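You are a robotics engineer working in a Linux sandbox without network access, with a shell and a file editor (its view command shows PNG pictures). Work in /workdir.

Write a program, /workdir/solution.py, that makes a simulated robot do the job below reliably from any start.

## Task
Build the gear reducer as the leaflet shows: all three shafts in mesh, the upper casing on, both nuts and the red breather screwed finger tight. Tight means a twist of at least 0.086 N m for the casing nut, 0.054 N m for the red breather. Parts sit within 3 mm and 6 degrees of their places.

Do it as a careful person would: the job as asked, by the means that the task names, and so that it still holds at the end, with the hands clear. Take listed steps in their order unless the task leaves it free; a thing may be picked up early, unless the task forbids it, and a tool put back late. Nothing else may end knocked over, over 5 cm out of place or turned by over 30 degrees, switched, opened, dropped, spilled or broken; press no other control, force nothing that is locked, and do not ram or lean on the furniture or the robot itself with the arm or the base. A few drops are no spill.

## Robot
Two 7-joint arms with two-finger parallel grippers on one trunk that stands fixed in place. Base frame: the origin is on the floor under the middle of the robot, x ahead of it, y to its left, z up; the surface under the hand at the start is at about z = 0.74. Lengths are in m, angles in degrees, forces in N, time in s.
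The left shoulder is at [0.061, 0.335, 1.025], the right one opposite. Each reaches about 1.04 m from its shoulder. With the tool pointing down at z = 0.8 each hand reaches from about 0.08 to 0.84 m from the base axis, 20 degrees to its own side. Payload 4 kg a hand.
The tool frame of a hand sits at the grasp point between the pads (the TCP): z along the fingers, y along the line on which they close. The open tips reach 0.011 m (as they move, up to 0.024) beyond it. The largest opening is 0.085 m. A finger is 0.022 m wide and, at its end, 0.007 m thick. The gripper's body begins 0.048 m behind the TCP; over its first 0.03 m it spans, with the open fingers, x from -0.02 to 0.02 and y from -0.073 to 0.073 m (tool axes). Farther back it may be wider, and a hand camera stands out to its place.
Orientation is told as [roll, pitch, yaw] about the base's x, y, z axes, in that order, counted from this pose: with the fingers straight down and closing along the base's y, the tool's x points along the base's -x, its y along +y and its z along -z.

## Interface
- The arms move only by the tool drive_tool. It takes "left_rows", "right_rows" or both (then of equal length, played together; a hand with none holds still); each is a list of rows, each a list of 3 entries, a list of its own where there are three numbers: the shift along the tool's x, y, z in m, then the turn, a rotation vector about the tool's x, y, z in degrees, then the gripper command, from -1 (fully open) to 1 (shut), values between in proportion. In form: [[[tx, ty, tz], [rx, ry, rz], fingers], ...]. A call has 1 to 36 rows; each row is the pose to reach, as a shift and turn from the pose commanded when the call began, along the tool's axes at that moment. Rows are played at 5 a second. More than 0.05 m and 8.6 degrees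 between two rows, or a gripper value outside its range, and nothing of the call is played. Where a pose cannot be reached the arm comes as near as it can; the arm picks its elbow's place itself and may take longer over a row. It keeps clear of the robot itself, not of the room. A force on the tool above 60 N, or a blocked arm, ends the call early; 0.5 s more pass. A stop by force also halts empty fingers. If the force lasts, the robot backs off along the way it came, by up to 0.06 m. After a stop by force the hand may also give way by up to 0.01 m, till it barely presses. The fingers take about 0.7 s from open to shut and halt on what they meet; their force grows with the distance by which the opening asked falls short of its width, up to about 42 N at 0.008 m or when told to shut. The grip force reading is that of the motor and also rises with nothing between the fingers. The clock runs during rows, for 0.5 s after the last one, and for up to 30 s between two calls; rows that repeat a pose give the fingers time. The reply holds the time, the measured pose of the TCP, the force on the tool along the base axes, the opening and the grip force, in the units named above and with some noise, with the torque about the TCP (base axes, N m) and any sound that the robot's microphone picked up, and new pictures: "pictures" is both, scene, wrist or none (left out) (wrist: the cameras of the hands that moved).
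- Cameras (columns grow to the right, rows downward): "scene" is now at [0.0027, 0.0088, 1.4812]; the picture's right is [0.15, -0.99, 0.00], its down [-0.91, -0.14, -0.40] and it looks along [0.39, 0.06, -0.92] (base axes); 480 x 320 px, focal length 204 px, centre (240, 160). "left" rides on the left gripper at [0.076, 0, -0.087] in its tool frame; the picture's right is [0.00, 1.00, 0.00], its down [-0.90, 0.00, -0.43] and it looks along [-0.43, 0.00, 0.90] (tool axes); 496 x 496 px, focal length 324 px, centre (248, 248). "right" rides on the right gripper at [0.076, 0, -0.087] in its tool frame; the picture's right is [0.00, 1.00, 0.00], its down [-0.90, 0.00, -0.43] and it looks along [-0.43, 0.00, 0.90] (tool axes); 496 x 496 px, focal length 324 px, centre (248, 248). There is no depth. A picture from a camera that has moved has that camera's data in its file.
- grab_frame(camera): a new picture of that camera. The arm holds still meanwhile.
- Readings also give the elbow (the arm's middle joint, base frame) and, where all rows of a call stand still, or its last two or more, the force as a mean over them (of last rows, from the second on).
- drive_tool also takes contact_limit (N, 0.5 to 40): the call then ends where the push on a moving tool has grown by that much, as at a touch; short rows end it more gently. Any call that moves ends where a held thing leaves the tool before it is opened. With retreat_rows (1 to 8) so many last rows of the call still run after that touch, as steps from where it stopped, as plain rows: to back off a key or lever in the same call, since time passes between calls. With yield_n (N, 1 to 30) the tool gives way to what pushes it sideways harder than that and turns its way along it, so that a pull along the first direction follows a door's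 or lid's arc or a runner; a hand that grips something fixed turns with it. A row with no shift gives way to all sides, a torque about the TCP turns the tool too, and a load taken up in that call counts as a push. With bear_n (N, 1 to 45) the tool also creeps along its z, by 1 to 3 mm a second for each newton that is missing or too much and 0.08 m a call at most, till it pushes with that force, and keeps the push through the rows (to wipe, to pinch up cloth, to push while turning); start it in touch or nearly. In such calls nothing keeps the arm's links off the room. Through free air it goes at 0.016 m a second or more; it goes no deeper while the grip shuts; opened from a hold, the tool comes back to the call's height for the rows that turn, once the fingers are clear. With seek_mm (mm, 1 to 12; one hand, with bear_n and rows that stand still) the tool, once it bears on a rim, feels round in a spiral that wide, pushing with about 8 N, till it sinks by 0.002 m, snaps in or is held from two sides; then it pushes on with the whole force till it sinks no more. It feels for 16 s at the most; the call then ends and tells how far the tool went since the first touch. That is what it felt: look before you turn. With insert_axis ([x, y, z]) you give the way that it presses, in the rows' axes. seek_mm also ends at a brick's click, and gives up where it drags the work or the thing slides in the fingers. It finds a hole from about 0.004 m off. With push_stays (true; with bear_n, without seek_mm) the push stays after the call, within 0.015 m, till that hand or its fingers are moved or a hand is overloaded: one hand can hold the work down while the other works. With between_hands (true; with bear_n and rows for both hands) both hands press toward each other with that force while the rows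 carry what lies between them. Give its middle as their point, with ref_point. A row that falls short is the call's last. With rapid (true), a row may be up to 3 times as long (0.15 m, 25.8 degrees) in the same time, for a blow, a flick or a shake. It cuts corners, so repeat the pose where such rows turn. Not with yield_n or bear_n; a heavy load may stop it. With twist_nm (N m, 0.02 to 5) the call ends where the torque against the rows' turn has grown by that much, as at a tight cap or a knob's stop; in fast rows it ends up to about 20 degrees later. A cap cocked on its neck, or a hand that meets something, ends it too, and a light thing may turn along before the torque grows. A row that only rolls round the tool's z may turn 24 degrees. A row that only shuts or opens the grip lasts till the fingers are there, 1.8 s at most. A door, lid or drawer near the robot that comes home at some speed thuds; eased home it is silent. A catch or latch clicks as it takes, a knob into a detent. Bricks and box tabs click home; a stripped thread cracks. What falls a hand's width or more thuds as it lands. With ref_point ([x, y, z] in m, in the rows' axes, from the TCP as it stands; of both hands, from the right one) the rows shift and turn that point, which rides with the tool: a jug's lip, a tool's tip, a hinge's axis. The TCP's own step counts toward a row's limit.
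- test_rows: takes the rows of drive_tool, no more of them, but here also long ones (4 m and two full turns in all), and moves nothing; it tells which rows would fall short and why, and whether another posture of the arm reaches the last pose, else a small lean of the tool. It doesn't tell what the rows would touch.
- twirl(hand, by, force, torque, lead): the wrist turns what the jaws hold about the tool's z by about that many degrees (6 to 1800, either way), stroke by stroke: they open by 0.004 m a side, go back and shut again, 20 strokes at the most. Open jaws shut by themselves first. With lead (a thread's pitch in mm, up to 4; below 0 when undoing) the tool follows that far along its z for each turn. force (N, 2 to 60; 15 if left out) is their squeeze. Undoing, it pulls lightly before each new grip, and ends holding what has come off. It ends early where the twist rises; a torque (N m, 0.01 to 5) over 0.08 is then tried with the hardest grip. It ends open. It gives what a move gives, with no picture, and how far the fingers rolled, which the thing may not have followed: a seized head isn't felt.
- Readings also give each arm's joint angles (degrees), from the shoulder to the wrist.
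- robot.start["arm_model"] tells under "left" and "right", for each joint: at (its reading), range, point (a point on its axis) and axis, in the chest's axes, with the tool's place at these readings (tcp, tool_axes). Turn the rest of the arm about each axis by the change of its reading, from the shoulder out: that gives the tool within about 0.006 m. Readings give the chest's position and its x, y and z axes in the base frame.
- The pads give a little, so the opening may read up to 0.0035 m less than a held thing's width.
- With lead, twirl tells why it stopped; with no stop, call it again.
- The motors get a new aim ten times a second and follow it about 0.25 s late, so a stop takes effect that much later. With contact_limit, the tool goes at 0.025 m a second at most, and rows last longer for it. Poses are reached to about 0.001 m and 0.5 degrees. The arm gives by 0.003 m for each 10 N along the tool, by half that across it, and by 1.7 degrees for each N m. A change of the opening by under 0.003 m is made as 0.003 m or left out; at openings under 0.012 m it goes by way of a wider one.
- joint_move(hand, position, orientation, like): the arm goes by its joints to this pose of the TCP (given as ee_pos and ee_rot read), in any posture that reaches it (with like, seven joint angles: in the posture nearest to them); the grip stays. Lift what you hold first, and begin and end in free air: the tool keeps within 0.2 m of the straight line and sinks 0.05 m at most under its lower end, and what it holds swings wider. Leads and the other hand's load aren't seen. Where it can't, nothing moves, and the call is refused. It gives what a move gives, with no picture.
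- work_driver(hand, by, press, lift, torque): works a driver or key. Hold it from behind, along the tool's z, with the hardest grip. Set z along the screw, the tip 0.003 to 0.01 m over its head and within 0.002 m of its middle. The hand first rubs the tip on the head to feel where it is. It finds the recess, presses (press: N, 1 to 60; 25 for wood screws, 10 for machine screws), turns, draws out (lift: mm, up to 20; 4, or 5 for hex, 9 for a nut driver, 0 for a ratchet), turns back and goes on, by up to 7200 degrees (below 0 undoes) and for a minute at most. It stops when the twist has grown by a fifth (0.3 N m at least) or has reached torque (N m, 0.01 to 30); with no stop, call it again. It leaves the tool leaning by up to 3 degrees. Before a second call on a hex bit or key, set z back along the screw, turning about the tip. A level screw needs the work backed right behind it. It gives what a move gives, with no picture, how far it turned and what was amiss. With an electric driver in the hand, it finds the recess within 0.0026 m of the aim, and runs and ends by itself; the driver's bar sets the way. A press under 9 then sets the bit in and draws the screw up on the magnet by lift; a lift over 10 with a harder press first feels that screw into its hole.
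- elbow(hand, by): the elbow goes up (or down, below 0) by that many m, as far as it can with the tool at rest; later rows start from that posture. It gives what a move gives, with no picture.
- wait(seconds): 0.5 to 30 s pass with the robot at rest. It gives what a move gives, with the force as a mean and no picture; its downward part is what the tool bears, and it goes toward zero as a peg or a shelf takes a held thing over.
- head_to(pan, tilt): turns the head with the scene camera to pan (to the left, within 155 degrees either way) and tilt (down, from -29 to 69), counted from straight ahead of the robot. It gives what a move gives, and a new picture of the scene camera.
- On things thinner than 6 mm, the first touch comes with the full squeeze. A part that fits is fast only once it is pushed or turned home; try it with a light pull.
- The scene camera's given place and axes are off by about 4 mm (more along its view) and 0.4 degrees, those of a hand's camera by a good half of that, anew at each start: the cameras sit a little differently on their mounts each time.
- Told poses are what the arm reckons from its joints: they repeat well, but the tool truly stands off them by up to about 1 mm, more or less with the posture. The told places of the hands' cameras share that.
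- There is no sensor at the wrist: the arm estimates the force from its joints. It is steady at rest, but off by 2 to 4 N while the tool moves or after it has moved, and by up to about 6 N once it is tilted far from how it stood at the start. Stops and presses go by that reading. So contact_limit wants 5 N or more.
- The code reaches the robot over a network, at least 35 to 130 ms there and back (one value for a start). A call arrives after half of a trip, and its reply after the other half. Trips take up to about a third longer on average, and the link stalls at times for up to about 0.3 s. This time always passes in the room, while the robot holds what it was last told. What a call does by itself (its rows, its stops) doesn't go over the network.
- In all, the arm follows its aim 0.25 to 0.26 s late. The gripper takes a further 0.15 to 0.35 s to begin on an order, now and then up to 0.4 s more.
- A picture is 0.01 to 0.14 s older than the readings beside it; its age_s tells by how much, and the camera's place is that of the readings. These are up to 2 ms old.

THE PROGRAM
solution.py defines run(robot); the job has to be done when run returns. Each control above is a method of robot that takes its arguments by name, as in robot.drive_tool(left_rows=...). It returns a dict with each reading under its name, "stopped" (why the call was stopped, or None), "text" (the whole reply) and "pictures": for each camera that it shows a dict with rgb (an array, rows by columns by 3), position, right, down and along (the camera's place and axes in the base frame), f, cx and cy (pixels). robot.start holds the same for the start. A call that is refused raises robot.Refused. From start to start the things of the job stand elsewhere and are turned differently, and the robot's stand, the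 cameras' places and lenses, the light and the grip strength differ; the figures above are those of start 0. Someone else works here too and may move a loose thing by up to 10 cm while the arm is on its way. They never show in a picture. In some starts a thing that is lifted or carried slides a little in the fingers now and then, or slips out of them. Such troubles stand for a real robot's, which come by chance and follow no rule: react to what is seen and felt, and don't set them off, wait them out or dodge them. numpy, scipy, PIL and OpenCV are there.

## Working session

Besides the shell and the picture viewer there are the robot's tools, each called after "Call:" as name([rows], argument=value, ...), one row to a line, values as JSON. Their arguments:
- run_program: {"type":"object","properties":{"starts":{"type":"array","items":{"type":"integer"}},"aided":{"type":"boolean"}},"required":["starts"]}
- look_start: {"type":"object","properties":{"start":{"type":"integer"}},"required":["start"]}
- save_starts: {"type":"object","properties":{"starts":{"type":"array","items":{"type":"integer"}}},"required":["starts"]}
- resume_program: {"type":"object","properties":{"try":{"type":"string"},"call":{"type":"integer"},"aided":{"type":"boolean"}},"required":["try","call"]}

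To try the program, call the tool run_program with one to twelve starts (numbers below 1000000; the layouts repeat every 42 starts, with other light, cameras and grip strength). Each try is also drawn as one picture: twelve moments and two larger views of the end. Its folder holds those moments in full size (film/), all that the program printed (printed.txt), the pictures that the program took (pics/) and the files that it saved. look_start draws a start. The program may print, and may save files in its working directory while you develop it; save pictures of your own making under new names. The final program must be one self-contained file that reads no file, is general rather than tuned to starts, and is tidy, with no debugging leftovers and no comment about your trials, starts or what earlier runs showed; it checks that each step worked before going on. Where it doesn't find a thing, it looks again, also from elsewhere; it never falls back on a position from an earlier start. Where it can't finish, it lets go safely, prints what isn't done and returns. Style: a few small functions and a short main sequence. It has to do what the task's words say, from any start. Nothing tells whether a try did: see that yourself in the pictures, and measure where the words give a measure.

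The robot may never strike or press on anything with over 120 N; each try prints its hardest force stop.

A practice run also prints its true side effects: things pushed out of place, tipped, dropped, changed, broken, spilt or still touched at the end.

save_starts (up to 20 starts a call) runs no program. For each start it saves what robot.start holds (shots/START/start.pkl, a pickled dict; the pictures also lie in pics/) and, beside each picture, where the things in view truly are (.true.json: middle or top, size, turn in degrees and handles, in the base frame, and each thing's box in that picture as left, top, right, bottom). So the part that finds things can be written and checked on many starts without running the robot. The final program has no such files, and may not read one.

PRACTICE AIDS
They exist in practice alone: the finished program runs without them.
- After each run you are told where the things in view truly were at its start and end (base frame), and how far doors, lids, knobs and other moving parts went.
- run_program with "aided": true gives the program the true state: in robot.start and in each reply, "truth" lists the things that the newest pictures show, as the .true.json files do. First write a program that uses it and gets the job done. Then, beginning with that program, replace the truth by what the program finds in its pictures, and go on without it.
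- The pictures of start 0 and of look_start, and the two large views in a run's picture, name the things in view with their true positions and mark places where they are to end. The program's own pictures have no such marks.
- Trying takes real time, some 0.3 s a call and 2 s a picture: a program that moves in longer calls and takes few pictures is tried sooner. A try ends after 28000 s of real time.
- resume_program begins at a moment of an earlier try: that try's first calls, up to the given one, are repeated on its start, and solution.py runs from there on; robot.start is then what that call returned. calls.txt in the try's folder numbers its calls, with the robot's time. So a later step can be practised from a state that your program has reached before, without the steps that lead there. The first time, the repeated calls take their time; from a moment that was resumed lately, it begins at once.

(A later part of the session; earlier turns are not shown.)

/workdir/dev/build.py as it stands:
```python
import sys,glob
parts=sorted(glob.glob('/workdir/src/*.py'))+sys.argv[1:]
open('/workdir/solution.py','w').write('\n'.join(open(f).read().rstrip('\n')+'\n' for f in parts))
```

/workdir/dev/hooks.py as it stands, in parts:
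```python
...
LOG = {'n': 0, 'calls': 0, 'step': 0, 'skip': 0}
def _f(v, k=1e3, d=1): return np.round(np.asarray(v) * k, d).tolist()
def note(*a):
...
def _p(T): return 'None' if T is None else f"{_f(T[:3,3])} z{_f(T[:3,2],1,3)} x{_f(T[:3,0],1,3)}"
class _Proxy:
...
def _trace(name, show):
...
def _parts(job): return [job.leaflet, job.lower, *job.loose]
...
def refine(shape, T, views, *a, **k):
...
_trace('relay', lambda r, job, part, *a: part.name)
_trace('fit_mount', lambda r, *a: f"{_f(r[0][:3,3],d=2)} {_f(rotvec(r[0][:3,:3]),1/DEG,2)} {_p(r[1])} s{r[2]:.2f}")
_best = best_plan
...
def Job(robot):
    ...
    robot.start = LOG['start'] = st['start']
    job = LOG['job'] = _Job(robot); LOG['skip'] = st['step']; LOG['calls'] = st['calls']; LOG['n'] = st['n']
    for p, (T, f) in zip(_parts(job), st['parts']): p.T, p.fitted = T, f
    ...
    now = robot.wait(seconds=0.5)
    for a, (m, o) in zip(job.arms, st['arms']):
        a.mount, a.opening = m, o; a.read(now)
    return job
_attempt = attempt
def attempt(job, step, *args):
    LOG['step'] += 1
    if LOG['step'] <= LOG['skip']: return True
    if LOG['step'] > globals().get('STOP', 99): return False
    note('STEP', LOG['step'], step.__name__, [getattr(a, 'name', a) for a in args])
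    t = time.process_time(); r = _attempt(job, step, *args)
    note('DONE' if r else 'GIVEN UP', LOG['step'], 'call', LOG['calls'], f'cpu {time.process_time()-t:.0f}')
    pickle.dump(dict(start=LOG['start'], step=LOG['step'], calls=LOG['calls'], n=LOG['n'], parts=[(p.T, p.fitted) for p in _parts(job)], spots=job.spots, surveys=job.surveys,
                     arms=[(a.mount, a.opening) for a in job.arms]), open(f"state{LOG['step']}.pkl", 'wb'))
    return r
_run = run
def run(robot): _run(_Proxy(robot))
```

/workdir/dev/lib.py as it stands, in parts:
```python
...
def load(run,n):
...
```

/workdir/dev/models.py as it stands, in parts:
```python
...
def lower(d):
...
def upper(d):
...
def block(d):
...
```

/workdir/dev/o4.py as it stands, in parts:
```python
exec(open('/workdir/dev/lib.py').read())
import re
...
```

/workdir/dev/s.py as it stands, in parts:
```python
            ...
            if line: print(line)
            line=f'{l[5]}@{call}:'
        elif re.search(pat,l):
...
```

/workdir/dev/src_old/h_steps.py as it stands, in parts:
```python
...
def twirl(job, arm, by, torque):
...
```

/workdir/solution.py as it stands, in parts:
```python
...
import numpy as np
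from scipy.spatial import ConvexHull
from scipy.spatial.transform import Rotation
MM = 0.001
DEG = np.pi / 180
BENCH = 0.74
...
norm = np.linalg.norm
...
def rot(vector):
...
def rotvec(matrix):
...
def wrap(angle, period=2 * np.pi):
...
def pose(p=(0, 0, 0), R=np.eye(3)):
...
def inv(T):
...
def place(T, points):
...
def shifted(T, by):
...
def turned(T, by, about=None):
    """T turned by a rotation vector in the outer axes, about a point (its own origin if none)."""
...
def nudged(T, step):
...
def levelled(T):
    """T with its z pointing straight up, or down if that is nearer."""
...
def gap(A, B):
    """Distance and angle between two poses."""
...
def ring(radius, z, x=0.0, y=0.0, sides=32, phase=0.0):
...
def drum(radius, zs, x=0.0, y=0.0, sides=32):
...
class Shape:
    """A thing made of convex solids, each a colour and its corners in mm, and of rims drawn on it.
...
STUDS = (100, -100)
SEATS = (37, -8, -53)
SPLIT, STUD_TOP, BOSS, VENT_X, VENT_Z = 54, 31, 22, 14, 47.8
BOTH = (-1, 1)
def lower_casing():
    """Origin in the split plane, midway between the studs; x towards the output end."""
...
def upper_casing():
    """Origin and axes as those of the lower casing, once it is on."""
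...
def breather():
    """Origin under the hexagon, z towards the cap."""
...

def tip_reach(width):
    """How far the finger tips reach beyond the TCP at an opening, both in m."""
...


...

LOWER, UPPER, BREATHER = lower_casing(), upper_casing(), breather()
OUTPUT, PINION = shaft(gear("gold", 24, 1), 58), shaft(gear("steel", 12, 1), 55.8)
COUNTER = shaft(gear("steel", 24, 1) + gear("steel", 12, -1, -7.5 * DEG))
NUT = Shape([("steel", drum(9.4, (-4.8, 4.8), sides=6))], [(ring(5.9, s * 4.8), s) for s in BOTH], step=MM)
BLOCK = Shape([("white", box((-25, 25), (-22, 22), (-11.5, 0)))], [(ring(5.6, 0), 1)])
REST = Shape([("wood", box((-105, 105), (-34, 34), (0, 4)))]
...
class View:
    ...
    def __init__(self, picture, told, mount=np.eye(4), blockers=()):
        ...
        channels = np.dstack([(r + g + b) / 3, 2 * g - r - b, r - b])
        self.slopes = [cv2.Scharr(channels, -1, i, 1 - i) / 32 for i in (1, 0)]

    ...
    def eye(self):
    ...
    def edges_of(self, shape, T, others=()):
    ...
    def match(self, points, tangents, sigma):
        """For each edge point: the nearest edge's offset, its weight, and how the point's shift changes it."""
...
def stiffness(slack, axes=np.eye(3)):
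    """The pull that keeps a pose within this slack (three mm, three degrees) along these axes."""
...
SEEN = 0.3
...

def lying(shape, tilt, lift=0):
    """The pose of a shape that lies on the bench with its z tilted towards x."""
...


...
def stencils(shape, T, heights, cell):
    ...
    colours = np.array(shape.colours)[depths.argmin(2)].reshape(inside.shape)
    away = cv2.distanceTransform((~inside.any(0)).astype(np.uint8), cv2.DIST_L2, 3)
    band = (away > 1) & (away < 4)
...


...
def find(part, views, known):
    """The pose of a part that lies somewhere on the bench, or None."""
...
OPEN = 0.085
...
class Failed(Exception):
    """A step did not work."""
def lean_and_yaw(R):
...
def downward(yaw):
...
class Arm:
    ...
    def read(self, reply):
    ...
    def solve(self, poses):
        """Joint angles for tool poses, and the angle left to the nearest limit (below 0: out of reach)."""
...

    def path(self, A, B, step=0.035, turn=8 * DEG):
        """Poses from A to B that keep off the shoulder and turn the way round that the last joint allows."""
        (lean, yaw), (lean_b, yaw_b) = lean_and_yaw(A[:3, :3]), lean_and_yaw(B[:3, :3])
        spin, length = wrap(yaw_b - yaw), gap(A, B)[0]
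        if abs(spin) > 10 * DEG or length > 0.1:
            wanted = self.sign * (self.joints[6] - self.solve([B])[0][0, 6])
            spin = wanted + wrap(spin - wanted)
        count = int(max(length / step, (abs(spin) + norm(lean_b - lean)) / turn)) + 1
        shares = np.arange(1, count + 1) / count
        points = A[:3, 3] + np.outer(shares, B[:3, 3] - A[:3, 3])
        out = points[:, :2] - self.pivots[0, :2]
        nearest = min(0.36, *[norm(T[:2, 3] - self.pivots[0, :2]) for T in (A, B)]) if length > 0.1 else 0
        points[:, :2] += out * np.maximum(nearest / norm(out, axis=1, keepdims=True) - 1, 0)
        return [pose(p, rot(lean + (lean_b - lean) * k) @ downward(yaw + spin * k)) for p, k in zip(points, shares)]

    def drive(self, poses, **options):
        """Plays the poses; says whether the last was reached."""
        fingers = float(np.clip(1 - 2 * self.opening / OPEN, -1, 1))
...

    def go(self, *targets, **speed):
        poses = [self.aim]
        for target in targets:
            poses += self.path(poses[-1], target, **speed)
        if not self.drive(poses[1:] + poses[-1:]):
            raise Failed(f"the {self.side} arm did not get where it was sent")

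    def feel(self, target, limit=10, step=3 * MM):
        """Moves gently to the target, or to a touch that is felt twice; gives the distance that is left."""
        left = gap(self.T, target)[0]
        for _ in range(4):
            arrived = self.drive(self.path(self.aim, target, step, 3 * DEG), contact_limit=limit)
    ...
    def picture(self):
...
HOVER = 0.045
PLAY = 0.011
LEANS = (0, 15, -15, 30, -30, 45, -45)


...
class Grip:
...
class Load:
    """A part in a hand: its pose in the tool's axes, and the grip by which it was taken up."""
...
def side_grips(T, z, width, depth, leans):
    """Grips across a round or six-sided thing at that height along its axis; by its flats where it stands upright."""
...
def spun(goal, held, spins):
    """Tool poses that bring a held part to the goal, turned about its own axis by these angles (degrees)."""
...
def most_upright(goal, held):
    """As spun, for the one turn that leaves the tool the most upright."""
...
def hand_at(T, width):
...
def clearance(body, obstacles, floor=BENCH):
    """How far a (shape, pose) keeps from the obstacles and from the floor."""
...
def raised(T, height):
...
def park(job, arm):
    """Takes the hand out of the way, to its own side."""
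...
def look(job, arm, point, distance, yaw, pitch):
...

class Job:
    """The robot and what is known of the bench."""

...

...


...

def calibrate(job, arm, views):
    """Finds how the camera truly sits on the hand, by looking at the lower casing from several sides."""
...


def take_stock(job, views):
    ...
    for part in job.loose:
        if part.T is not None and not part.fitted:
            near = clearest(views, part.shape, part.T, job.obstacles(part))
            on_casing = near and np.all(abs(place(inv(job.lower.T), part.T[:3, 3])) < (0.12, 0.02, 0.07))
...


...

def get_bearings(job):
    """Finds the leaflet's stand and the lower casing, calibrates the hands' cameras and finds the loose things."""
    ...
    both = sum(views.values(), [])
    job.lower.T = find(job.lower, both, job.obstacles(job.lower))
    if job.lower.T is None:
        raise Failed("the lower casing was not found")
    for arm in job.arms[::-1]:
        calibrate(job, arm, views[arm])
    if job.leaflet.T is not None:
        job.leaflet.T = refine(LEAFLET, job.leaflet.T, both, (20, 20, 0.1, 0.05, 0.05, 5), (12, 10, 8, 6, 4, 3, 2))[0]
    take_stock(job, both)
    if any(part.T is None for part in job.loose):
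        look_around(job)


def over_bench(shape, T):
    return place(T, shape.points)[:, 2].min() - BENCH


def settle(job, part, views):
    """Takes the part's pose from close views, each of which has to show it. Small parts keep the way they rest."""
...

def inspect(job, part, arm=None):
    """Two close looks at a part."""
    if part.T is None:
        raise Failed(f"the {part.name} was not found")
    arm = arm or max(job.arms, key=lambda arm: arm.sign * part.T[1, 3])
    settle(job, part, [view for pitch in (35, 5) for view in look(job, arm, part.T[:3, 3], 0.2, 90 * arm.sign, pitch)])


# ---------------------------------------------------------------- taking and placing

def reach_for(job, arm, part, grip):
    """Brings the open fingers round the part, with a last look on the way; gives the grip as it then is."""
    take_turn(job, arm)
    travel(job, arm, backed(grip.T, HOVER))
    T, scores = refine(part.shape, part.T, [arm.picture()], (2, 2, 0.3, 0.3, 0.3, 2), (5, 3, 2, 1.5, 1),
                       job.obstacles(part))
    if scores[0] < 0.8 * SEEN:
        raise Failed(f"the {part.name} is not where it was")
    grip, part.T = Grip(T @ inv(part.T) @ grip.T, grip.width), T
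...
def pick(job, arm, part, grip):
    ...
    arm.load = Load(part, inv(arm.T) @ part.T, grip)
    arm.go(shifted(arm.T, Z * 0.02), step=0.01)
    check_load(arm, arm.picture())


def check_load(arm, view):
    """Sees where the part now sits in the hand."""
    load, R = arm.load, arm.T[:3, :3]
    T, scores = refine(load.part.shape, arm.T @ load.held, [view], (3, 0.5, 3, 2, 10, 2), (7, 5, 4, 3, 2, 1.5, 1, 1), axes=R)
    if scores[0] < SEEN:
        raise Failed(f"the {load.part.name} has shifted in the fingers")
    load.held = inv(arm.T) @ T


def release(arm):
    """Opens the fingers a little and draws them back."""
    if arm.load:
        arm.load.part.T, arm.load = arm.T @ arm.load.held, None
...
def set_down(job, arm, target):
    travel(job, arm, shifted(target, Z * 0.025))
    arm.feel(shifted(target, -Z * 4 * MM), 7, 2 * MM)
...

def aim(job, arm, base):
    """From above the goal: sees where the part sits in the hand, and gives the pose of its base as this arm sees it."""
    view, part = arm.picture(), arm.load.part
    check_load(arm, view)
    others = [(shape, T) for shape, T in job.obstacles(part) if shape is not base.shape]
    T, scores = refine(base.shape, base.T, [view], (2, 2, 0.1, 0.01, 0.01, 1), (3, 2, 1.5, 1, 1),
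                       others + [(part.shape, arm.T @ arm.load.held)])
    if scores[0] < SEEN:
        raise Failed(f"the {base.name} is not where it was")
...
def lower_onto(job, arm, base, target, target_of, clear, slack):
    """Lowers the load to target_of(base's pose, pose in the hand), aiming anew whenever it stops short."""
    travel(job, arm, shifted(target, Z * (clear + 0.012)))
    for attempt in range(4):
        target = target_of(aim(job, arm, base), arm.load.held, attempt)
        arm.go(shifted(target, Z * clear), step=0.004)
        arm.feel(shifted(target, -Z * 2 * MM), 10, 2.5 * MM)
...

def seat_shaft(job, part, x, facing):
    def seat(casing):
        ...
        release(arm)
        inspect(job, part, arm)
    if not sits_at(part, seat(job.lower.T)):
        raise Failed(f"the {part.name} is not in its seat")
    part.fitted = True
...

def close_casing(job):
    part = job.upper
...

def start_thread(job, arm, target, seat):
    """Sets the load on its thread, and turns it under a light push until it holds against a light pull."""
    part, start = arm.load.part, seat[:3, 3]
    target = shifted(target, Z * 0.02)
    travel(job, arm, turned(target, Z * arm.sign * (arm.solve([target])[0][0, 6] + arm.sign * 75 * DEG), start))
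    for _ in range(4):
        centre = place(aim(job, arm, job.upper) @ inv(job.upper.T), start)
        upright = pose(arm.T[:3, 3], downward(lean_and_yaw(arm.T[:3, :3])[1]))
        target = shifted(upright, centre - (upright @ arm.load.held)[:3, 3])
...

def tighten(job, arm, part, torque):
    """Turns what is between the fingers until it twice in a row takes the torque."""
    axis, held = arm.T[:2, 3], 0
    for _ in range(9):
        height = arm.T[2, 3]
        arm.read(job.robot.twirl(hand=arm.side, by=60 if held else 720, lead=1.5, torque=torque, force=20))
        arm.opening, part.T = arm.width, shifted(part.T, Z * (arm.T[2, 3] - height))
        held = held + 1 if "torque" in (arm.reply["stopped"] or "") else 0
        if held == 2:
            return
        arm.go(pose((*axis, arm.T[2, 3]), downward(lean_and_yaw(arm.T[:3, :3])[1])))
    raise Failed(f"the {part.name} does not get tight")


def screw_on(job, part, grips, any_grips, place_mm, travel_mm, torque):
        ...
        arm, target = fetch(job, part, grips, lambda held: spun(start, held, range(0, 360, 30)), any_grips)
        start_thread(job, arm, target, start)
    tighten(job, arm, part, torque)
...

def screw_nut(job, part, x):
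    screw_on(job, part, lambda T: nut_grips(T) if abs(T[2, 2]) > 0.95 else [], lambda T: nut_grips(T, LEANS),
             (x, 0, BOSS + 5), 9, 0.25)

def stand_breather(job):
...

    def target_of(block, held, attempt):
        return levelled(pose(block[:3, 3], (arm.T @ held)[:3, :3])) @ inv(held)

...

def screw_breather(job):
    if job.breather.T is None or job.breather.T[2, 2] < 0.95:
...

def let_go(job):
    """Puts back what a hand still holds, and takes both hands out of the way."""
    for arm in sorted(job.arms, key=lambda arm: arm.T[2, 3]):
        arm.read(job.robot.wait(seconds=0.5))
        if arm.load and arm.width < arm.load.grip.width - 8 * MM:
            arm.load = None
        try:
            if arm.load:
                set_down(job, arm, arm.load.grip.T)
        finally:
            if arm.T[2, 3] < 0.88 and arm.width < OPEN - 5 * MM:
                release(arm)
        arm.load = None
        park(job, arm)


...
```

```bash
cd /workdir && cat > dev/ed.py <<'E'
def sub(p, a, b):
    p='/workdir/src/'+p+'.py' if '/' not in p else p
    s=open(p).read(); assert s.count(a)==1, (p, a, s.count(a)); open(p,'w').write(s.replace(a,b))
def func(p, name, new):
    """replace top-level def/class `name` (or 'Class.method') by new text"""
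    import ast
    p='/workdir/src/'+p+'.py'
    s=open(p).read(); body=ast.parse(s).body
    for n in name.split('.'):
        node=next(x for x in body if getattr(x,'name',None)==n); body=getattr(node,'body',[])
    L=s.split('\n'); a=min([node.lineno]+[d.lineno for d in node.decorator_list])-1
    if new.strip(): L[a:node.end_lineno]=new.strip('\n').split('\n')
    else: L[a:node.end_lineno+(1 if '.' in name else 2)]=[]
    open(p,'w').write('\n'.join(L))
E
python3 - <<'E'
import sys; sys.path.insert(0,'/workdir/dev')
from ed import *
sub('c_parts','''def tip_reach(''','''def nut():
    """Origin in the middle; made of wedges round the bore."""
    angles = np.arange(25) * 15 * DEG
    rays = [[(r * np.cos(a), r * np.sin(a), z) for r in (5.6, 8.1 / np.cos(wrap(a - 30 * DEG, 60 * DEG)))
             for z in (-4.8, 4.8)] for a in angles]
    return Shape([("steel", a + b) for a, b in itertools.pairwise(rays)], step=MM)


def tip_reach(''')
sub('c_parts','LOWER, UPPER, BREATHER = lower_casing(), upper_casing(), breather()','LOWER, UPPER, BREATHER, NUT = lower_casing(), upper_casing(), breather(), nut()')
sub('c_parts','''NUT = Shape([("steel", drum(9.4, (-4.8, 4.8), sides=6))], [(ring(5.9, s * 4.8), s) for s in BOTH], step=MM)
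''','')
sub('a_geom','from scipy.spatial import ConvexHull','from scipy.ndimage import binary_fill_holes\nfrom scipy.spatial import ConvexHull')
sub('e_find','(~inside.any(0)).astype','(~binary_fill_holes(inside.any(0))).astype')
sub('d_sight','''        self.slopes = [cv2.Scharr(channels, -1, i, 1 - i) / 32 for i in (1, 0)]''',
'''        gain = np.clip(200 / (cv2.GaussianBlur(channels[..., 0], (0, 0), 6) + 30), 1, 3)
        self.slopes = [cv2.Scharr(channels, -1, i, 1 - i) / 32 * gain[..., None] for i in (1, 0)]''')
func('d_sight','fit_mount','''
def fit_mounts(groups, T):
    """From each camera's views of the lower casing: the score, the casing's pose, and each camera's true seat."""
    seats, T = np.zeros((len(groups), 6)), levelled(pose((*T[:2, 3], BENCH + SPLIT * MM), T[:3, :3]))
    for sigma in (6, 6, 5, 4, 4, 3, 3, 2, 2, 1.5, 1, 1, 1):
        H = block_diag(stiffness((100, 100, 0.001, 0.001, 0.001, 30)), *[stiffness((5, 5, 5, 1, 1, 1))] * len(seats))
        b, weights = np.zeros(len(H)), []
        for k, view in [(k, view) for k, views in enumerate(groups) for view in views]:
            view.mount = nudged(np.eye(4), seats[k])
            index = view.edges_of(LOWER, T)
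            if len(index) < 30:
                continue
            points, R = place(T, LOWER.points[index]), view.T[:3, :3]
            offset, weight, rate = view.match(points, LOWER.tangents[index] @ T[:3, :3].T, sigma)
            J = np.zeros((len(index), len(H)))
            J[:, :6] = np.hstack([rate, np.cross(points - T[:3, 3], rate)])
            J[:, 6 * k + 6:6 * k + 12] = -np.hstack([rate @ R, np.cross(points - view.eye, rate) @ R])
            H += (J.T * weight) @ J / sigma ** 2
            b += (J.T * weight) @ offset / sigma ** 2
            weights.extend(weight)
        step = np.linalg.solve(H, b).reshape(-1, 6)
        T, seats = nudged(T, step[0]), seats + step[1:]
    return np.mean(weights or 0), T, [nudged(np.eye(4), seat) for seat in seats]
''')
sub('a_geom','from scipy.ndimage','from scipy.linalg import block_diag\nfrom scipy.ndimage')
func('h_steps','calibrate','''
def calibrate(job, views):
    """Finds how the cameras truly sit on the hands, by looking at the lower casing from several sides."""
    middle = job.lower.T[:3, 3] - Z * 0.012
    groups = {arm: views[arm] + [view for yaw in (0, 90, 180) for pitch in (15, -15)
                                 for view in look(job, arm, middle, 0.22, yaw * arm.sign, pitch)]
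              for arm in job.arms[::-1]}
    fits = [fit_mounts(list(groups.values()), turned(job.lower.T, Z * turn)) for turn in (0, np.pi)]
    score, T, mounts = max(fits, key=lambda fit: fit[0])
    if score < SEEN:
        raise Failed("the lower casing was not made out")
    job.lower.T = T
    for arm, mount in zip(groups, mounts):
        for holder in (arm, *views[arm]):
            holder.mount = mount
''')
sub('h_steps','''    for arm in job.arms[::-1]:
        calibrate(job, arm, views[arm])
''','''    calibrate(job, views)
''')
func('f_arm','Arm.path','''
    def path(self, A, B, step=0.035, turn=8 * DEG):
        """Poses from A to B that keep off the shoulder and turn the way round that the last joint allows."""
        (lean, yaw), (lean_b, yaw_b) = lean_and_yaw(A[:3, :3]), lean_and_yaw(B[:3, :3])
        spin, line = wrap(yaw_b - yaw), np.linspace(A[:3, 3], B[:3, 3], 50)
        if abs(spin) > 10 * DEG or gap(A, B)[0] > 0.1:
            first, last = self.solve([A, B])[0][:, 6]
            wanted = self.sign * ((self.joints[6] if norm((A - self.T)[:2]) < 0.05 else first) - last)
            spin, out = wanted + wrap(spin - wanted), line[:, :2] - self.pivots[0, :2]
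            away = norm(out, axis=1)
            line[:, :2] += out * np.maximum(min(0.36, away[0], away[-1]) / away - 1, 0)[:, None]
        run = np.r_[0, np.cumsum(norm(np.diff(line, axis=0), axis=1))]
        count = int(max(run[-1] / step, (abs(spin) + norm(lean_b - lean)) / turn)) + 1
        return [pose([np.interp(k * run[-1], run, values) for values in line.T],
                     rot(lean + (lean_b - lean) * k) @ downward(yaw + spin * k))
                for k in np.arange(1, count + 1) / count]
''')
func('f_arm','Arm.go','''
    def go(self, *targets, **speed):
        poses = [self.aim]
        for target in targets:
            poses += self.path(poses[-1], target, **speed)
        arrived = self.drive(poses[1:] + poses[-1:])
        if not arrived and not self.reply["stopped"] and gap(self.T, poses[-1])[0] < 0.012:
            arrived = self.drive(self.path(self.aim, poses[-1], **speed) + poses[-1:])
        if not arrived:
            raise Failed(f"the {self.side} arm: " + (self.reply["stopped"] or "it fell short").split(";")[0])
''')
func('g_plan','travel','''
def free_heights(job, arm, poses, floor):
    """For each tool pose the least height at which the hand and its load keep clear of things and of the floor."""
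    obstacles = job.obstacles(arm.load and arm.load.part)
    bodies = [hand_at(np.eye(4), max(arm.opening, arm.width))]
    bodies += [(arm.load.part.shape, arm.load.held)] if arm.load else []

    def least(T):
        lowest = min(place(T @ U, shape.points)[:, 2].min() for shape, U in bodies)
        for rise in np.arange(floor + MARGIN + MM - lowest, 1.1 - T[2, 3], 0.01):
            if all(clearance((shape, shifted(T, Z * rise) @ U), obstacles) > MARGIN for shape, U in bodies):
                return T[2, 3] + rise
        return np.inf

    return np.array([least(T) for T in poses])


def travel(job, arm, target):
    """Takes the empty hand up, over and down to the target."""
    floor = BENCH + 0.065 * (norm((target - arm.T)[:2, 3]) > 0.04)
    height = free_heights(job, arm, [arm.T, *arm.path(arm.T, target, 0.02, 12 * DEG)], floor).max()
    if height == np.inf:
        raise Failed(f"the {arm.side} hand has no free way")
    arm.go(raised(arm.T, height), raised(target, height), target)


def carry(job, arm, target):
    """Takes the load to the target low over the bench, round tall things rather than over them."""
    beside = [shifted(target, rot(Z * turn * DEG) @ X * 0.12) for turn in range(0, 360, 45)]
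    ways = [arm.path(arm.T, target, 0.02)]
    if norm((target - arm.T)[:2, 3]) > 0.04:
        ways += [arm.path(arm.T, via, 0.02) + arm.path(via, target, 0.02) for via in beside]
    best = np.inf, None
    for way in [[arm.T, *way] for way in ways]:
        heights = maximum_filter1d(free_heights(job, arm, way, BENCH), 3)
        if heights.max() < np.inf:
            way = [pose((*T[:2, 3], z), T[:3, :3]) for T, z in zip(way, heights)]
            cost = sum(0.02 + over_bench(arm.load.part.shape, T @ arm.load.held) for T in way)
            best = min(best, (cost + 100 * np.sum(arm.solve(way)[1] < 0), way), key=lambda one: one[0])
    if best[1] is None:
        raise Failed(f"there is no free way for the {arm.load.part.name}")
    arm.go(*best[1][:-1], raised(target, best[1][-1][2, 3]), target, step=0.021, turn=8.1 * DEG)
''')
sub('a_geom','import binary_fill_holes','import binary_fill_holes, maximum_filter1d')
sub('g_plan','PLAY = 0.011\n','PLAY = 0.011\nMARGIN = 0.012\n')
sub('h_steps','''def over_bench(shape, T):
    return place(T, shape.points)[:, 2].min() - BENCH


''','')
sub('e_find','''def lying(''','''def over_bench(shape, T):
    return place(T, shape.points)[:, 2].min() - BENCH


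def lying(''')
sub('h_steps','''    travel(job, arm, shifted(target, Z * 0.025))''','''    carry(job, arm, shifted(target, Z * 0.015))''')
sub('h_steps','''    travel(job, arm, shifted(target, Z * (clear + 0.012)))''','''    carry(job, arm, shifted(target, Z * (clear + 0.012)))''')
sub('h_steps','''    travel(job, arm, turned(target,''','''    carry(job, arm, turned(target,''')
sub('h_steps','''    arm.go(shifted(arm.T, Z * 0.02), step=0.01)''','''    arm.go(shifted(arm.T, Z * 0.014), step=0.007)''')
func('h_steps','check_load','''
def check_load(arm, view):
    """Sees where the part now sits in the hand; its depth and tilt are taken anew only if it has moved."""
    shape, expected = arm.load.part.shape, arm.T @ arm.load.held
    for slack in ((1, 0.3, 0.1, 0.5, 0.5, 1), (5, 0.5, 5, 1, 15, 2)):
        T, scores = refine(shape, expected, [view], slack, (7, 5, 4, 3, 2, 1.5, 1, 1), axes=arm.T[:3, :3])
        if scores[0] > SEEN and gap(T, expected)[0] < 1.5 * MM and gap(T, expected)[1] < 2 * DEG:
            break
    if scores[0] < SEEN:
        raise Failed(f"the {arm.load.part.name} has shifted in the fingers")
    arm.load.held = inv(arm.T) @ T
''')
func('h_steps','inspect','''
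def inspect(job, part, arm=None):
    """Two close looks at a part; gives the views."""
    if part.T is None:
        raise Failed(f"the {part.name} was not found")
    arm = arm or max(job.arms, key=lambda arm: arm.sign * part.T[1, 3])
    views = [view for pitch in (35, 5) for view in look(job, arm, part.T[:3, 3], 0.2, 90 * arm.sign, pitch)]
    settle(job, part, views)
    return views


def true_up(job, base, views):
    """Corrects the pose of a thing that stands level by a little, to where these views show it."""
    T, scores = refine(base.shape, base.T, views, (2, 2, 0.01, 0.01, 0.01, 1), (3, 2, 1.5, 1, 1), job.obstacles(base))
    if scores.max() < SEEN:
        raise Failed(f"the {base.name} is not where it was")
    base.T = T
''')
func('h_steps','aim','''
def aim(job, arm, base):
    """From above the goal: sees where the part sits in the hand, and where its base stands."""
    view = arm.picture()
    check_load(arm, view)
    arm.load.part.T = arm.T @ arm.load.held
    true_up(job, base, [view])
''')
sub('h_steps','''        target = target_of(aim(job, arm, base), arm.load.held, attempt)
''','''        aim(job, arm, base)
        target = target_of(arm.load.held, attempt)
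''')
sub('h_steps',"target_of(base's pose, pose in the hand)","target_of(pose in the hand, attempt)")
func('h_steps','seat_shaft','''
def seat_of(job, shaft):
    x, facing = {job.output: (SEATS[0], 90), job.counter: (SEATS[1], -90), job.pinion: (SEATS[2], -90)}[shaft]
    return job.lower.T @ pose((x * MM, 0, 0), rot(X * facing * DEG))


def seat_shaft(job, part):
    def any_grips(T):
        return bearing_grips(T) + side_grips(T, 9 * MM, 0.034 if part is job.pinion else 0.064, 5 * MM, LEANS)

    def goals(held):
        return most_upright(seat_of(job, part), held)

    def target_of(held, attempt):
        return goals(held)[0] @ held @ pose(R=rot(Z * (0, 7, -7, 3)[attempt] * DEG)) @ inv(held)

    arm = None
    if not sits_at(part, seat_of(job, part)):
        arm, target = fetch(job, part, bearing_grips, goals, any_grips)
        lower_onto(job, arm, job.lower, target, target_of, 0.034, 2 * MM)
        release(arm)
    views = inspect(job, part, arm)
    true_up(job, job.lower, views)
    for shaft in [shaft for shaft in (job.output, job.counter, job.pinion) if shaft.fitted or shaft is part]:
        shaft.fitted = False
        settle(job, shaft, views)
        note('seated', _p(inv(seat_of(job, shaft)) @ shaft.T))
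        if not sits_at(shaft, seat_of(job, shaft)):
            raise Failed(f"the {shaft.name} is not in its seat")
        shaft.fitted = True
''')
func('h_steps','close_casing','''
def close_casing(job, part):
    def target_of(held, attempt):
        return job.lower.T @ pose((0, (0, 0, 0.7, -0.7)[attempt] * MM, 0)) @ inv(held)

    arm = None
    if not sits_at(part, job.lower.T):
        arm, target = fetch(job, part, hood_grips, lambda held: spun(job.lower.T, held, [0]), hood_grips)
        lower_onto(job, arm, job.lower, target, target_of, 0.036, 2 * MM)
        release(arm)
    true_up(job, job.lower, inspect(job, part, arm))
    note('seated', _p(inv(job.lower.T) @ part.T))
    if not sits_at(part, job.lower.T):
        raise Failed("the upper casing is not down on the lower one")
    part.T, part.fitted = levelled(pose((*part.T[:2, 3], job.lower.T[2, 3]), part.T[:3, :3])), True
''')
sub('h_steps','''def start_thread(job, arm, target, seat):
    """Sets the load on its thread, and turns it under a light push until it holds against a light pull."""
    part, start = arm.load.part, seat[:3, 3]
    target = shifted(target, Z * 0.02)
    carry(job, arm, turned(target, Z * arm.sign * (arm.solve([target])[0][0, 6] + arm.sign * 75 * DEG), start))
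    for _ in range(4):
        centre = place(aim(job, arm, job.upper) @ inv(job.upper.T), start)
''','''def start_thread(job, arm, target, spot):
    """Sets the load on its thread, and turns it under a light push until it holds against a light pull."""
    part, target = arm.load.part, shifted(target, Z * 0.02)
    wind = arm.sign * arm.solve([target])[0][0, 6] + 75 * DEG
    carry(job, arm, turned(target, Z * wind, place(job.upper.T, spot)))
    for _ in range(4):
        aim(job, arm, job.upper)
        centre = place(job.upper.T, spot)
''')
func('h_steps','tighten','''
def tighten(job, arm, part, torque):
    """Turns what is between the fingers until it has twice taken the torque."""
    axis, stops = arm.T[:2, 3], 0
    for _ in range(6):
        height = arm.T[2, 3]
        arm.read(job.robot.twirl(hand=arm.side, by=180 if stops else 720, lead=1.5, torque=torque, force=20))
        arm.opening, part.T = arm.width, shifted(part.T, Z * (arm.T[2, 3] - height))
        stops += "torque" in (arm.reply["stopped"] or "")
        if stops == 2:
            return
        arm.go(pose((*axis, arm.T[2, 3]), downward(lean_and_yaw(arm.T[:3, :3])[1])))
    raise Failed(f"the {part.name} does not get tight")
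''')
sub('h_steps','start_thread(job, arm, target, start)','start_thread(job, arm, target, (np.array(place_mm) + Z * travel_mm) * MM)')
sub('h_steps','''    inspect(job, part, arm)
    note('seated', _p(inv(seat) @ part.T))
''','''    true_up(job, job.upper, inspect(job, part, arm))
    seat = job.upper.T @ pose(np.array(place_mm) * MM)
    note('seated', _p(inv(seat) @ part.T))
''')
sub('h_steps','''def screw_nut(job, part, x):
''','''def screw_nut(job, part):
    x = STUDS[job.nuts.index(part)]
''')
sub('h_steps','9, 0.25)','9, 0.22)')
sub('h_steps','''    def target_of(block, held, attempt):
        return levelled(pose(block[:3, 3], (arm.T @ held)[:3, :3])) @ inv(held)''','''    def target_of(held, attempt):
        return levelled(pose(job.block.T[:3, 3], (arm.T @ held)[:3, :3])) @ inv(held)''')
func('h_steps','screw_breather','''
def screw_breather(job, part):
    if part.T is None or part.T[2, 2] < 0.95:
        stand_breather(job)
    screw_on(job, part, head_grips, head_grips, (VENT_X, 0, VENT_Z), 7, 0.18)
''')
func('h_steps','let_go','''
def let_go(job):
    """Puts back what a hand still holds, and takes both hands out of the way."""
    for arm in sorted(job.arms, key=lambda arm: arm.T[2, 3]):
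        arm.read(job.robot.wait(seconds=0.5))
        if arm.load and arm.width < arm.load.grip.width - 8 * MM:
            arm.load = None
        try:
            if arm.load:
                set_down(job, arm, arm.load.grip.T)
        finally:
            if arm.load or (arm.opening < OPEN and free_heights(job, arm, [arm.T], BENCH)[0] > arm.T[2, 3]):
                release(arm)
        park(job, arm)
''')
func('h_steps','attempt','''
def attempt(job, step, part, again):
    """Does a step; after a mishap it first lets go and looks at the bench anew. Says whether it worked."""
    try:
        if again:
            let_go(job)
            if job.lower.fitted:
                look_around(job)
        step(job, part)
        return True
    except (Failed, job.robot.Refused) as why:
        print(why)
        note('MISHAP', why)
        return False
''')
func('h_steps','run','''
def run(robot):
    job = Job(robot)
    steps = {job.lower: get_bearings, job.output: seat_shaft, job.counter: seat_shaft, job.pinion: seat_shaft,
             job.upper: close_casing, job.nuts[0]: screw_nut, job.nuts[1]: screw_nut, job.breather: screw_breather}
    worked, tries = True, dict.fromkeys(steps, 0)
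    while (todo := [part for part in steps if not part.fitted]) and tries[todo[0]] < TRIES:
        tries[todo[0]] += 1
        worked = attempt(job, steps[todo[0]], todo[0], again=not worked)
    try:
        let_go(job)
    except (Failed, robot.Refused) as why:
        print(why)
    print("Not done: " + ", ".join(part.name for part in todo) if todo else "The gear reducer is built.")
''')
sub('h_steps','def get_bearings(job):','def get_bearings(job, lower):')
sub('h_steps','''    job.lower.T = find(job.lower, both, job.obstacles(job.lower))
    if job.lower.T is None:''','''    lower.T = find(lower, both, job.obstacles(lower))
    if lower.T is None:''')
sub('h_steps','''    if any(part.T is None for part in job.loose):
        look_around(job)
''','''    if any(part.T is None for part in job.loose):
        look_around(job)
    lower.fitted = True
''')
sub('h_steps','''class Job:''','''TRIES = 7


class Job:''')
sub('h_steps','''        if part.T is not None and not part.fitted:
            near''','''        if part.T is not None and not part.fitted:
            near''')
# hooks
sub('dev/hooks.py',"""_trace('fit_mount', lambda r, *a: f"{_f(r[0][:3,3],d=2)} {_f(rotvec(r[0][:3,:3]),1/DEG,2)} {_p(r[1])} s{r[2]:.2f}")""","""_trace('fit_mounts', lambda r, *a: f"{[_f(m[:3,3],d=2)+_f(rotvec(m[:3,:3]),1/DEG,2) for m in r[2]]} {_p(r[1])} s{r[0]:.2f}")
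_trace('carry', lambda r, *a: '')""")
s=open('dev/hooks.py').read()
s=s[:s.index('_attempt = attempt')]+'''_attempt = attempt
def attempt(job, step, part, again):
    LOG['step'] += 1
    if globals().get('STOP') and STOP(job): raise SystemExit
    note('STEP', LOG['step'], part.name)
    t = time.process_time(); r = _attempt(job, step, part, again or LOG.pop('again', False))
    note('DONE' if r else 'ENDED', LOG['step'], 'call', LOG['calls'], f'cpu {time.process_time()-t:.0f}')
    pickle.dump(dict(start=LOG['start'], step=LOG['step'], calls=LOG['calls'], n=LOG['n'], parts=[(p.T, p.fitted) for p in _parts(job)], spots=job.spots, surveys=job.surveys, again=not r,
                     arms=[(a.mount, a.opening, a.load and (_parts(job).index(a.load.part), a.load.held, a.load.grip.T, a.load.grip.width)) for a in job.arms]), open(f"state{LOG['step']}.pkl", 'wb'))
    return r
_run = run
def run(robot):
    try: _run(_Proxy(robot))
    except SystemExit: pass
'''
s=s.replace("LOG['skip'] = st['step']","LOG['step'] = st['step']; LOG['again'] = st['again']").replace("""    for a, (m, o) in zip(job.arms, st['arms']):
        a.mount, a.opening = m, o; a.read(now)""","""    for a, (m, o, l) in zip(job.arms, st['arms']):
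        a.mount, a.opening = m, o; a.read(now)
        if l: a.load = Load(_parts(job)[l[0]], l[1], Grip(l[2], l[3]))""").replace("[:130]","[:200]")
open('dev/hooks.py','w').write(s)
E
sed -i "s/line=f'{l\[5\]}@{call}:'/line=f'{l[5:]}@{call}:'/" dev/s.py; python3 dev/build.py dev/hooks.py; python3 -m pyflakes solution.py 2>&1 | head
```

```text
python3.13: No module named pyflakes
```

```bash
cd /workdir && cat > dev/reg.py <<'E'
import sys
exec(open('/workdir/dev/lib.py').read())
_find=find
for run in sys.argv[1:]:
    d=f'/workdir/runs/{run}'
    st=pickle.load(open(d+'/state1.pkl','rb'))
    V=[load(run,n) for n in range(1,19)]
    for v in V: v.mount=st['arms'][v.d['side']=='right'][0]
    class R: start=st['start']
    job=Job(R); job.leaflet.T,job.lower.T=st['parts'][0][0],st['parts'][1][0]
    t=time.time(); take_stock(job,V); out=[]
    for p,(T,f) in zip(job.loose,st['parts'][2:]):
        if p.T is None: out.append(p.name+' NONE'); continue
        ref=[U for q,(U,_) in zip(job.loose,st['parts'][2:]) if q.shape is p.shape and U is not None]
        U=min(ref,key=lambda U:gap(U,p.T)[0])
        near=clearest(V,p.shape,p.T,job.obstacles(p))
        s=refine(p.shape,p.T,near,sigmas=(1,),others=job.obstacles(p))[1].mean()
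        out.append(f"{p.name.split()[0]} {gap(U,p.T)[0]*1e3:.0f}mm {norm(swing(U[:3,2],p.T[:3,2]))/DEG:.0f}d s{s:.2f}")
    print(run,f'{time.time()-t:.0f}s',' | '.join(out),flush=True)
E
nohup python3 dev/reg.py 016_start1 016_start3 016_start6 016_start12 016_start25 016_start28 > dev/reg.txt 2>&1 &
```

```text
(no output)
```

Call:
run_program(starts=[3,2,4,5,8,11,13,19], aided=true)

```text
start 3: the simulator could not run this start; take another

start 2: the program ran to its end; ended at 1181 s after 281 calls; force stops 0; side effects: none; picture: runs/017_start2/film.png
truly, at the start (base frame, m): output shaft middle [0.277, 0.034, 0.762], turned 15.0 degrees; countershaft middle [0.634, 0.23, 0.772], turned 151.0 degrees; pinion shaft middle [0.324, 0.311, 0.782], turned -71.0 degrees; upper casing middle [0.515, -0.397, 0.764], turned -106.0 degrees; casing nut middle [0.565, -0.213, 0.745], turned 37.0 degrees; casing nut middle [0.431, -0.23, 0.745], turned -63.0 degrees; red breather middle [0.251, -0.083, 0.75], turned -177.0 degrees; leaflet middle [0.748, -0.165, 0.873], turned -78.0 degrees; shaft rest middle [0.362, 0.242, 0.758], turned -71.0 degrees; plug block middle [0.395, -0.38, 0.746], turned -90.0 degrees
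truly, at the end (base frame, m): output shaft middle [0.445, -0.095, 0.794], turned -90.0 degrees; pinion shaft middle [0.416, -0.005, 0.794], turned -90.0 degrees; upper casing middle [0.43, -0.058, 0.818], turned -90.0 degrees; casing nut middle [0.43, 0.042, 0.821], turned -56.0 degrees; red breather middle [0.43, -0.072, 0.848], turned -116.0 degrees; plug block middle [0.395, -0.38, 0.746], turned -90.0 degrees; shaft rest middle [0.362, 0.242, 0.758], turned -71.0 degrees
The gear reducer is built.

start 4: the program ran to its end; ended at 1164 s after 280 calls; force stops 0; side effects: none; picture: runs/017_start4/film.png
truly, at the start (base frame, m): output shaft middle [0.279, -0.153, 0.762], turned 49.0 degrees; countershaft middle [0.601, 0.091, 0.772], turned 58.0 degrees; pinion shaft middle [0.399, 0.294, 0.782], turned -104.0 degrees; upper casing middle [0.549, -0.153, 0.764], turned 70.0 degrees; casing nut middle [0.404, -0.237, 0.745], turned 83.0 degrees; red breather middle [0.481, -0.378, 0.75], turned 78.0 degrees; shaft rest middle [0.393, 0.215, 0.758], turned -104.0 degrees; plug block middle [0.395, -0.38, 0.746], turned -90.0 degrees; leaflet middle [0.802, -0.168, 0.873], turned -82.0 degrees
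truly, at the end (base frame, m): output shaft middle [0.445, -0.095, 0.794], turned -90.0 degrees; pinion shaft middle [0.417, -0.005, 0.794], turned -90.0 degrees; upper casing middle [0.43, -0.058, 0.818], turned -90.0 degrees; casing nut middle [0.43, 0.042, 0.821], turned -100.0 degrees; casing nut middle [0.43, -0.158, 0.821], turned -147.0 degrees; red breather middle [0.43, -0.072, 0.848], turned -178.0 degrees; plug block middle [0.395, -0.38, 0.746], turned -90.0 degrees
The gear reducer is built.

start 5: the simulator could not run this start; take another

start 8: the program ran to its end; ended at 1965 s after 592 calls; force stops 0; side effects: none; picture: runs/017_start8/film.png
truly, at the start (base frame, m): output shaft middle [0.592, 0.15, 0.762], turned 102.0 degrees; countershaft middle [0.388, 0.115, 0.772], turned 16.0 degrees; pinion shaft middle [0.575, 0.392, 0.782], turned -95.0 degrees; upper casing middle [0.576, -0.303, 0.764], turned 87.0 degrees; casing nut middle [0.392, 0.039, 0.745], turned 160.0 degrees; casing nut middle [0.36, -0.317, 0.745], turned -119.0 degrees; red breather middle [0.777, -0.204, 0.75], turned 131.0 degrees; plug block middle [0.495, -0.33, 0.746], turned -90.0 degrees; shaft rest middle [0.582, 0.313, 0.758], turned -95.0 degrees
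truly, at the end (base frame, m): pinion shaft middle [0.517, 0.045, 0.794], turned -90.0 degrees; upper casing middle [0.53, -0.008, 0.818], turned -90.0 degrees; red breather middle [0.53, -0.022, 0.848], turned 118.0 degrees; plug block middle [0.495, -0.33, 0.746], turned -90.0 degrees; shaft rest middle [0.582, 0.313, 0.758], turned -95.0 degrees
the casing nut does not get tight
the right arm: stopped in row 19 (right hand): the held thing left the tool
the right arm: stopped in row 22 (right hand): the held thing left the tool
the right arm: it fell short
the right arm: it fell short
The gear reducer is built.

start 11: the simulator could not run this start; take another

start 13: the program ran to its end; ended at 1189 s after 285 calls; force stops 0; side effects: none; picture: runs/017_start13/film.png
truly, at the start (base frame, m): output shaft middle [0.383, 0.222, 0.762], turned 61.0 degrees; countershaft middle [0.613, 0.181, 0.772], turned 4.0 degrees; pinion shaft middle [0.578, 0.415, 0.782], turned -85.0 degrees; upper casing middle [0.67, -0.243, 0.764], turned -56.0 degrees; casing nut middle [0.682, 0.049, 0.745], turned 53.0 degrees; casing nut middle [0.345, -0.253, 0.745], turned 122.0 degrees; red breather middle [0.413, -0.088, 0.75], turned 16.0 degrees; shaft rest middle [0.598, 0.338, 0.758], turned -85.0 degrees; plug block middle [0.495, -0.28, 0.746], turned -90.0 degrees; leaflet middle [0.833, 0.139, 0.873], turned -88.0 degrees
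truly, at the end (base frame, m): output shaft middle [0.545, 0.005, 0.794], turned -90.0 degrees; pinion shaft middle [0.516, 0.095, 0.794], turned -90.0 degrees; upper casing middle [0.53, 0.042, 0.818], turned -90.0 degrees; casing nut middle [0.53, 0.142, 0.821], turned -51.0 degrees; red breather middle [0.53, 0.028, 0.848], turned -7.0 degrees; shaft rest middle [0.598, 0.338, 0.758], turned -85.0 degrees; plug block middle [0.495, -0.28, 0.746], turned -90.0 degrees
The gear reducer is built.

start 19: the program ran to its end; ended at 1513 s after 572 calls; force stops 0; side effects: gr output on the floor; gr output was dropped, not set down; picture: runs/017_start19/film.png
truly, at the start (base frame, m): output shaft middle [0.473, 0.188, 0.762], turned -149.0 degrees; countershaft middle [0.716, 0.312, 0.772], turned -176.0 degrees; pinion shaft middle [0.608, 0.404, 0.782], turned -95.0 degrees; upper casing middle [0.73, -0.346, 0.764], turned 101.0 degrees; casing nut middle [0.618, -0.123, 0.745], turned -14.0 degrees; casing nut middle [0.489, -0.29, 0.745], turned 98.0 degrees; red breather middle [0.718, 0.06, 0.75], turned -77.0 degrees; shaft rest middle [0.614, 0.325, 0.758], turned -95.0 degrees; plug block middle [0.545, -0.28, 0.746], turned -90.0 degrees
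truly, at the end (base frame, m): countershaft middle [0.716, 0.312, 0.772], turned -176.0 degrees; pinion shaft middle [0.608, 0.405, 0.782], turned -95.0 degrees; upper casing middle [0.73, -0.346, 0.764], turned 101.0 degrees
the left arm: stopped in row 8 (left hand): the held thing left the tool
the output shaft is not where it was
the output shaft has shifted in the fingers
the output shaft has shifted in the fingers
the output shaft was not found
the output shaft is not where it was
the output shaft is not where it was
Not done: output shaft, countershaft, pinion shaft, upper casing, casing nut, casing nut, red breather
```

```bash
cd /workdir; cat dev/reg.txt; ls runs | grep 017; free -m; df -h /workdir | tail -1; python3 dev/s.py 017 | cut -c1-700
```

```text
016_start1 40s upper 0mm 0d s0.73 | shaft 0mm 0d s0.61 | plug 0mm 0d s0.73 | output 0mm 0d s0.43 | pinion 0mm 0d s0.45 | countershaft 0mm 1d s0.43 | red 0mm 1d s0.52 | casing 0mm 5d s0.74 | casing 0mm 3d s0.71
016_start3 106s upper 0mm 0d s0.76 | shaft 0mm 0d s0.64 | plug 0mm 0d s0.73 | output 0mm 0d s0.53 | pinion 0mm 0d s0.48 | countershaft 0mm 0d s0.51 | red 0mm 0d s0.55 | casing 1mm 2d s0.65 | casing 11mm 88d s0.73
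016_start6 680s upper 0mm 0d s0.72 | shaft 0mm 0d s0.65 | plug 0mm 0d s0.78 | output 0mm 0d s0.47 | pinion 0mm 0d s0.51 | countershaft 0mm 0d s0.47 | red 0mm 0d s0.51 | casing 0mm 1d s0.80 | casing 1mm 9d s0.64
016_start12 84s upper 0mm 0d s0.66 | shaft 0mm 0d s0.61 | plug 0mm 0d s0.73 | output 0mm 0d s0.47 | pinion 0mm 0d s0.45 | countershaft 0mm 0d s0.52 | red 0mm 0d s0.47 | casing 0mm 2d s0.77 | casing 0mm 1d s0.71
016_start25 85s upper 0mm 0d s0.71 | shaft 0mm 0d s0.58 | plug 0mm 0d s0.78 | output 0mm 0d s0.45 | pinion 0mm 0d s0.41 | countershaft 0mm 0d s0.43 | red 0mm 0d s0.47 | casing 0mm 2d s0.79 | casing 1mm 8d s0.73
016_start28 80s upper 0mm 0d s0.70 | shaft 0mm 0d s0.52 | plug 0mm 0d s0.74 | output 0mm 0d s0.41 | pinion 0mm 0d s0.40 | countershaft 0mm 0d s0.39 | red 0mm 0d s0.46 | casing 0mm 2d s0.77 | casing 1mm 6d s0.76
017_start11
017_start13
017_start19
017_start2
017_start3
017_start4
017_start5
017_start8
               total        used        free      shared  buff/cache   available
Mem:            3984         352        3608          13         255        3632
Swap:              0           0           0
/dev/vda        252G  5.0G   77G   7% /
== 017_start11
1 lower casing@0:
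== 017_start13
1 lower casing@0:
2 output shaft@66: | short 0.3 | seated [0.2, -0.1, -0.2]
3 countershaft@90: | short 0.1 | seated [0.1, -0.1, -0.2] | seated [-0.3, 0.1, 0.5]
4 pinion shaft@113: | short -0.0 | seated [0.4, 0.5, -0.2] | seated [0.1, -0.2, 0.4] | seated [-0.3, 0.3, 0.2]
5 upper casing@137: | short 0.4 | seated [0.8, -0.1, -0.4]
6 casing nut@159: | touch -0.8 | pull 6.0 | seated [-0.2, -0.3, -0.1]
7 casing nut@192: | touch -0.7 | pull 6.0 | seated [-0.5, 0.6, -0.1]
8 red breather@227: | short 1.3 | touch -1.6 | pull 6.0 | seated [0.5, 0.0, 0.7]
== 017_start19
1 lower casing@0:
2 output shaft@66: | carry FAILED the left arm: stopped in row 8 (left hand): the held thing left the tool | MISHAP the left arm: stopped in row 8 (left hand): the held thing left the tool @79
3 output shaft@79: | MISHAP the output shaft is not where it was @164
4 output shaft@164: | MISHAP the output shaft has shifted in the fingers @256
5 output shaft@256: | MISHAP the output shaft has shifted in the fingers @355
6 output shaft@355: | MISHAP the output shaft was not found @440
7 output shaft@440: | MISHAP the output shaft is not where it was @523
8 output shaft@523: | MISHAP the output shaft is not where it was @569
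== 017_start2
1 lower casing@0:
2 output shaft@65: | short 0.4 | seated [0.3, -0.8, 0.3]
3 countershaft@88: | short 0.4 | seated [-0.3, 0.7, 0.2] | seated [-0.3, -0.4, -0.2]
4 pinion shaft@112: | short 0.0 | seated [0.2, 0.5, 0.4] | seated [-0.3, -0.9, -0.5] | seated [-0.2, 0.1, 0.1]
5 upper casing@134: | short 0.2 | seated [0.8, 0.4, -0.5]
6 casing nut@157: | touch -1.0 | pull 6.0 | seated [0.1, -0.4, -1.2]
7 casing nut@188: | touch -0.0 | pull 6.6 | seated [-0.6, -0.1, -0.1]
8 red breather@220: | short 0.7 | touch -0.0 | pull 6.0 | seated [0.4, -0.3, -0.5]
== 017_start3
1 lower casing@0:
== 017_start4
1 lower casing@0:
2 output shaft@66: | short 0.2 | seated [0.0, -0.1, -0.4]
3 countershaft@89: | short 0.2 | seated [-0.1, 0.3, -0.5] | seated [-0.1, -0.2, 0.3]
4 pinion shaft@112: | short -0.1 | seated [0.1, 0.3, -0.5] | seated [-0.2, -0.4, 0.5] | seated [-0.2, 0.2, 0.9]
5 upper casing@134: | short 0.3 | seated [0.0, -0.3, 0.1]
6 casing nut@157: | touch -1.0 | pull 6.0 | seated [-0.2, -0.6, -0.2]
7 casing nut@189: | touch -1.0 | pull 6.0 | seated [-0.0, 0.3, -0.2]
8 red breather@220: | short 1.1 | touch -0.1 | pull 5.9 | seated [0.0, -0.6, 0.7]
== 017_start5
1 lower casing@0:
== 017_start8
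1 lower casing@0:
2 output shaft@65: | short 0.2 | seated [-0.0, 0.1, 0.1]
3 countershaft@90: | short 0.0 | seated [0.1, -0.2, -0.1] | seated [-0.2, 0.4, 0.5]
4 pinion shaft@115: | short 0.4 | seated [0.3, 0.3, -0.1] | seated [0.0, 0.0, 0.4] | seated [-0.1, 0.3, 0.7]
5 upper casing@139: | short 0.5 | seated [0.2, -0.4, 0.2]
6 casing nut@162: | touch -0.9 | pull 6.0 | MISHAP the casing nut does not get tight @195
7 casing nut@195: | seated [0.0, -0.4, -0.3]
8 casing nut@255: | touch -1.2 | pull 6.0 | seated [-0.2, 0.2, -0.1]
9 red breather@285: | plan red breather none | carry FAILED the right arm: stopped in row 19 (right hand): the held thing left the tool | relay FAILED the right arm: stopped in row 19 (right hand): the held thing left the tool | MISHAP the right arm: stopped in row 19 (right hand): the held thing left the tool @303
10 red breather@303: | short 1.0 | carry FAILED the right arm: stopped in row 22 (right hand): the held thing left the tool | MISHAP the right arm: stopped in row 22 (right hand): the held thing left the tool @380
11 red breather@380: | MISHAP the right arm: it fell short @434
12 red breather@434: | MISHAP the right arm: it fell short @488
13 red breather@488: | short 0.9 | touch -0.7 | pull 6.0 | seated [0.1, -0.5, 0.7]
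```

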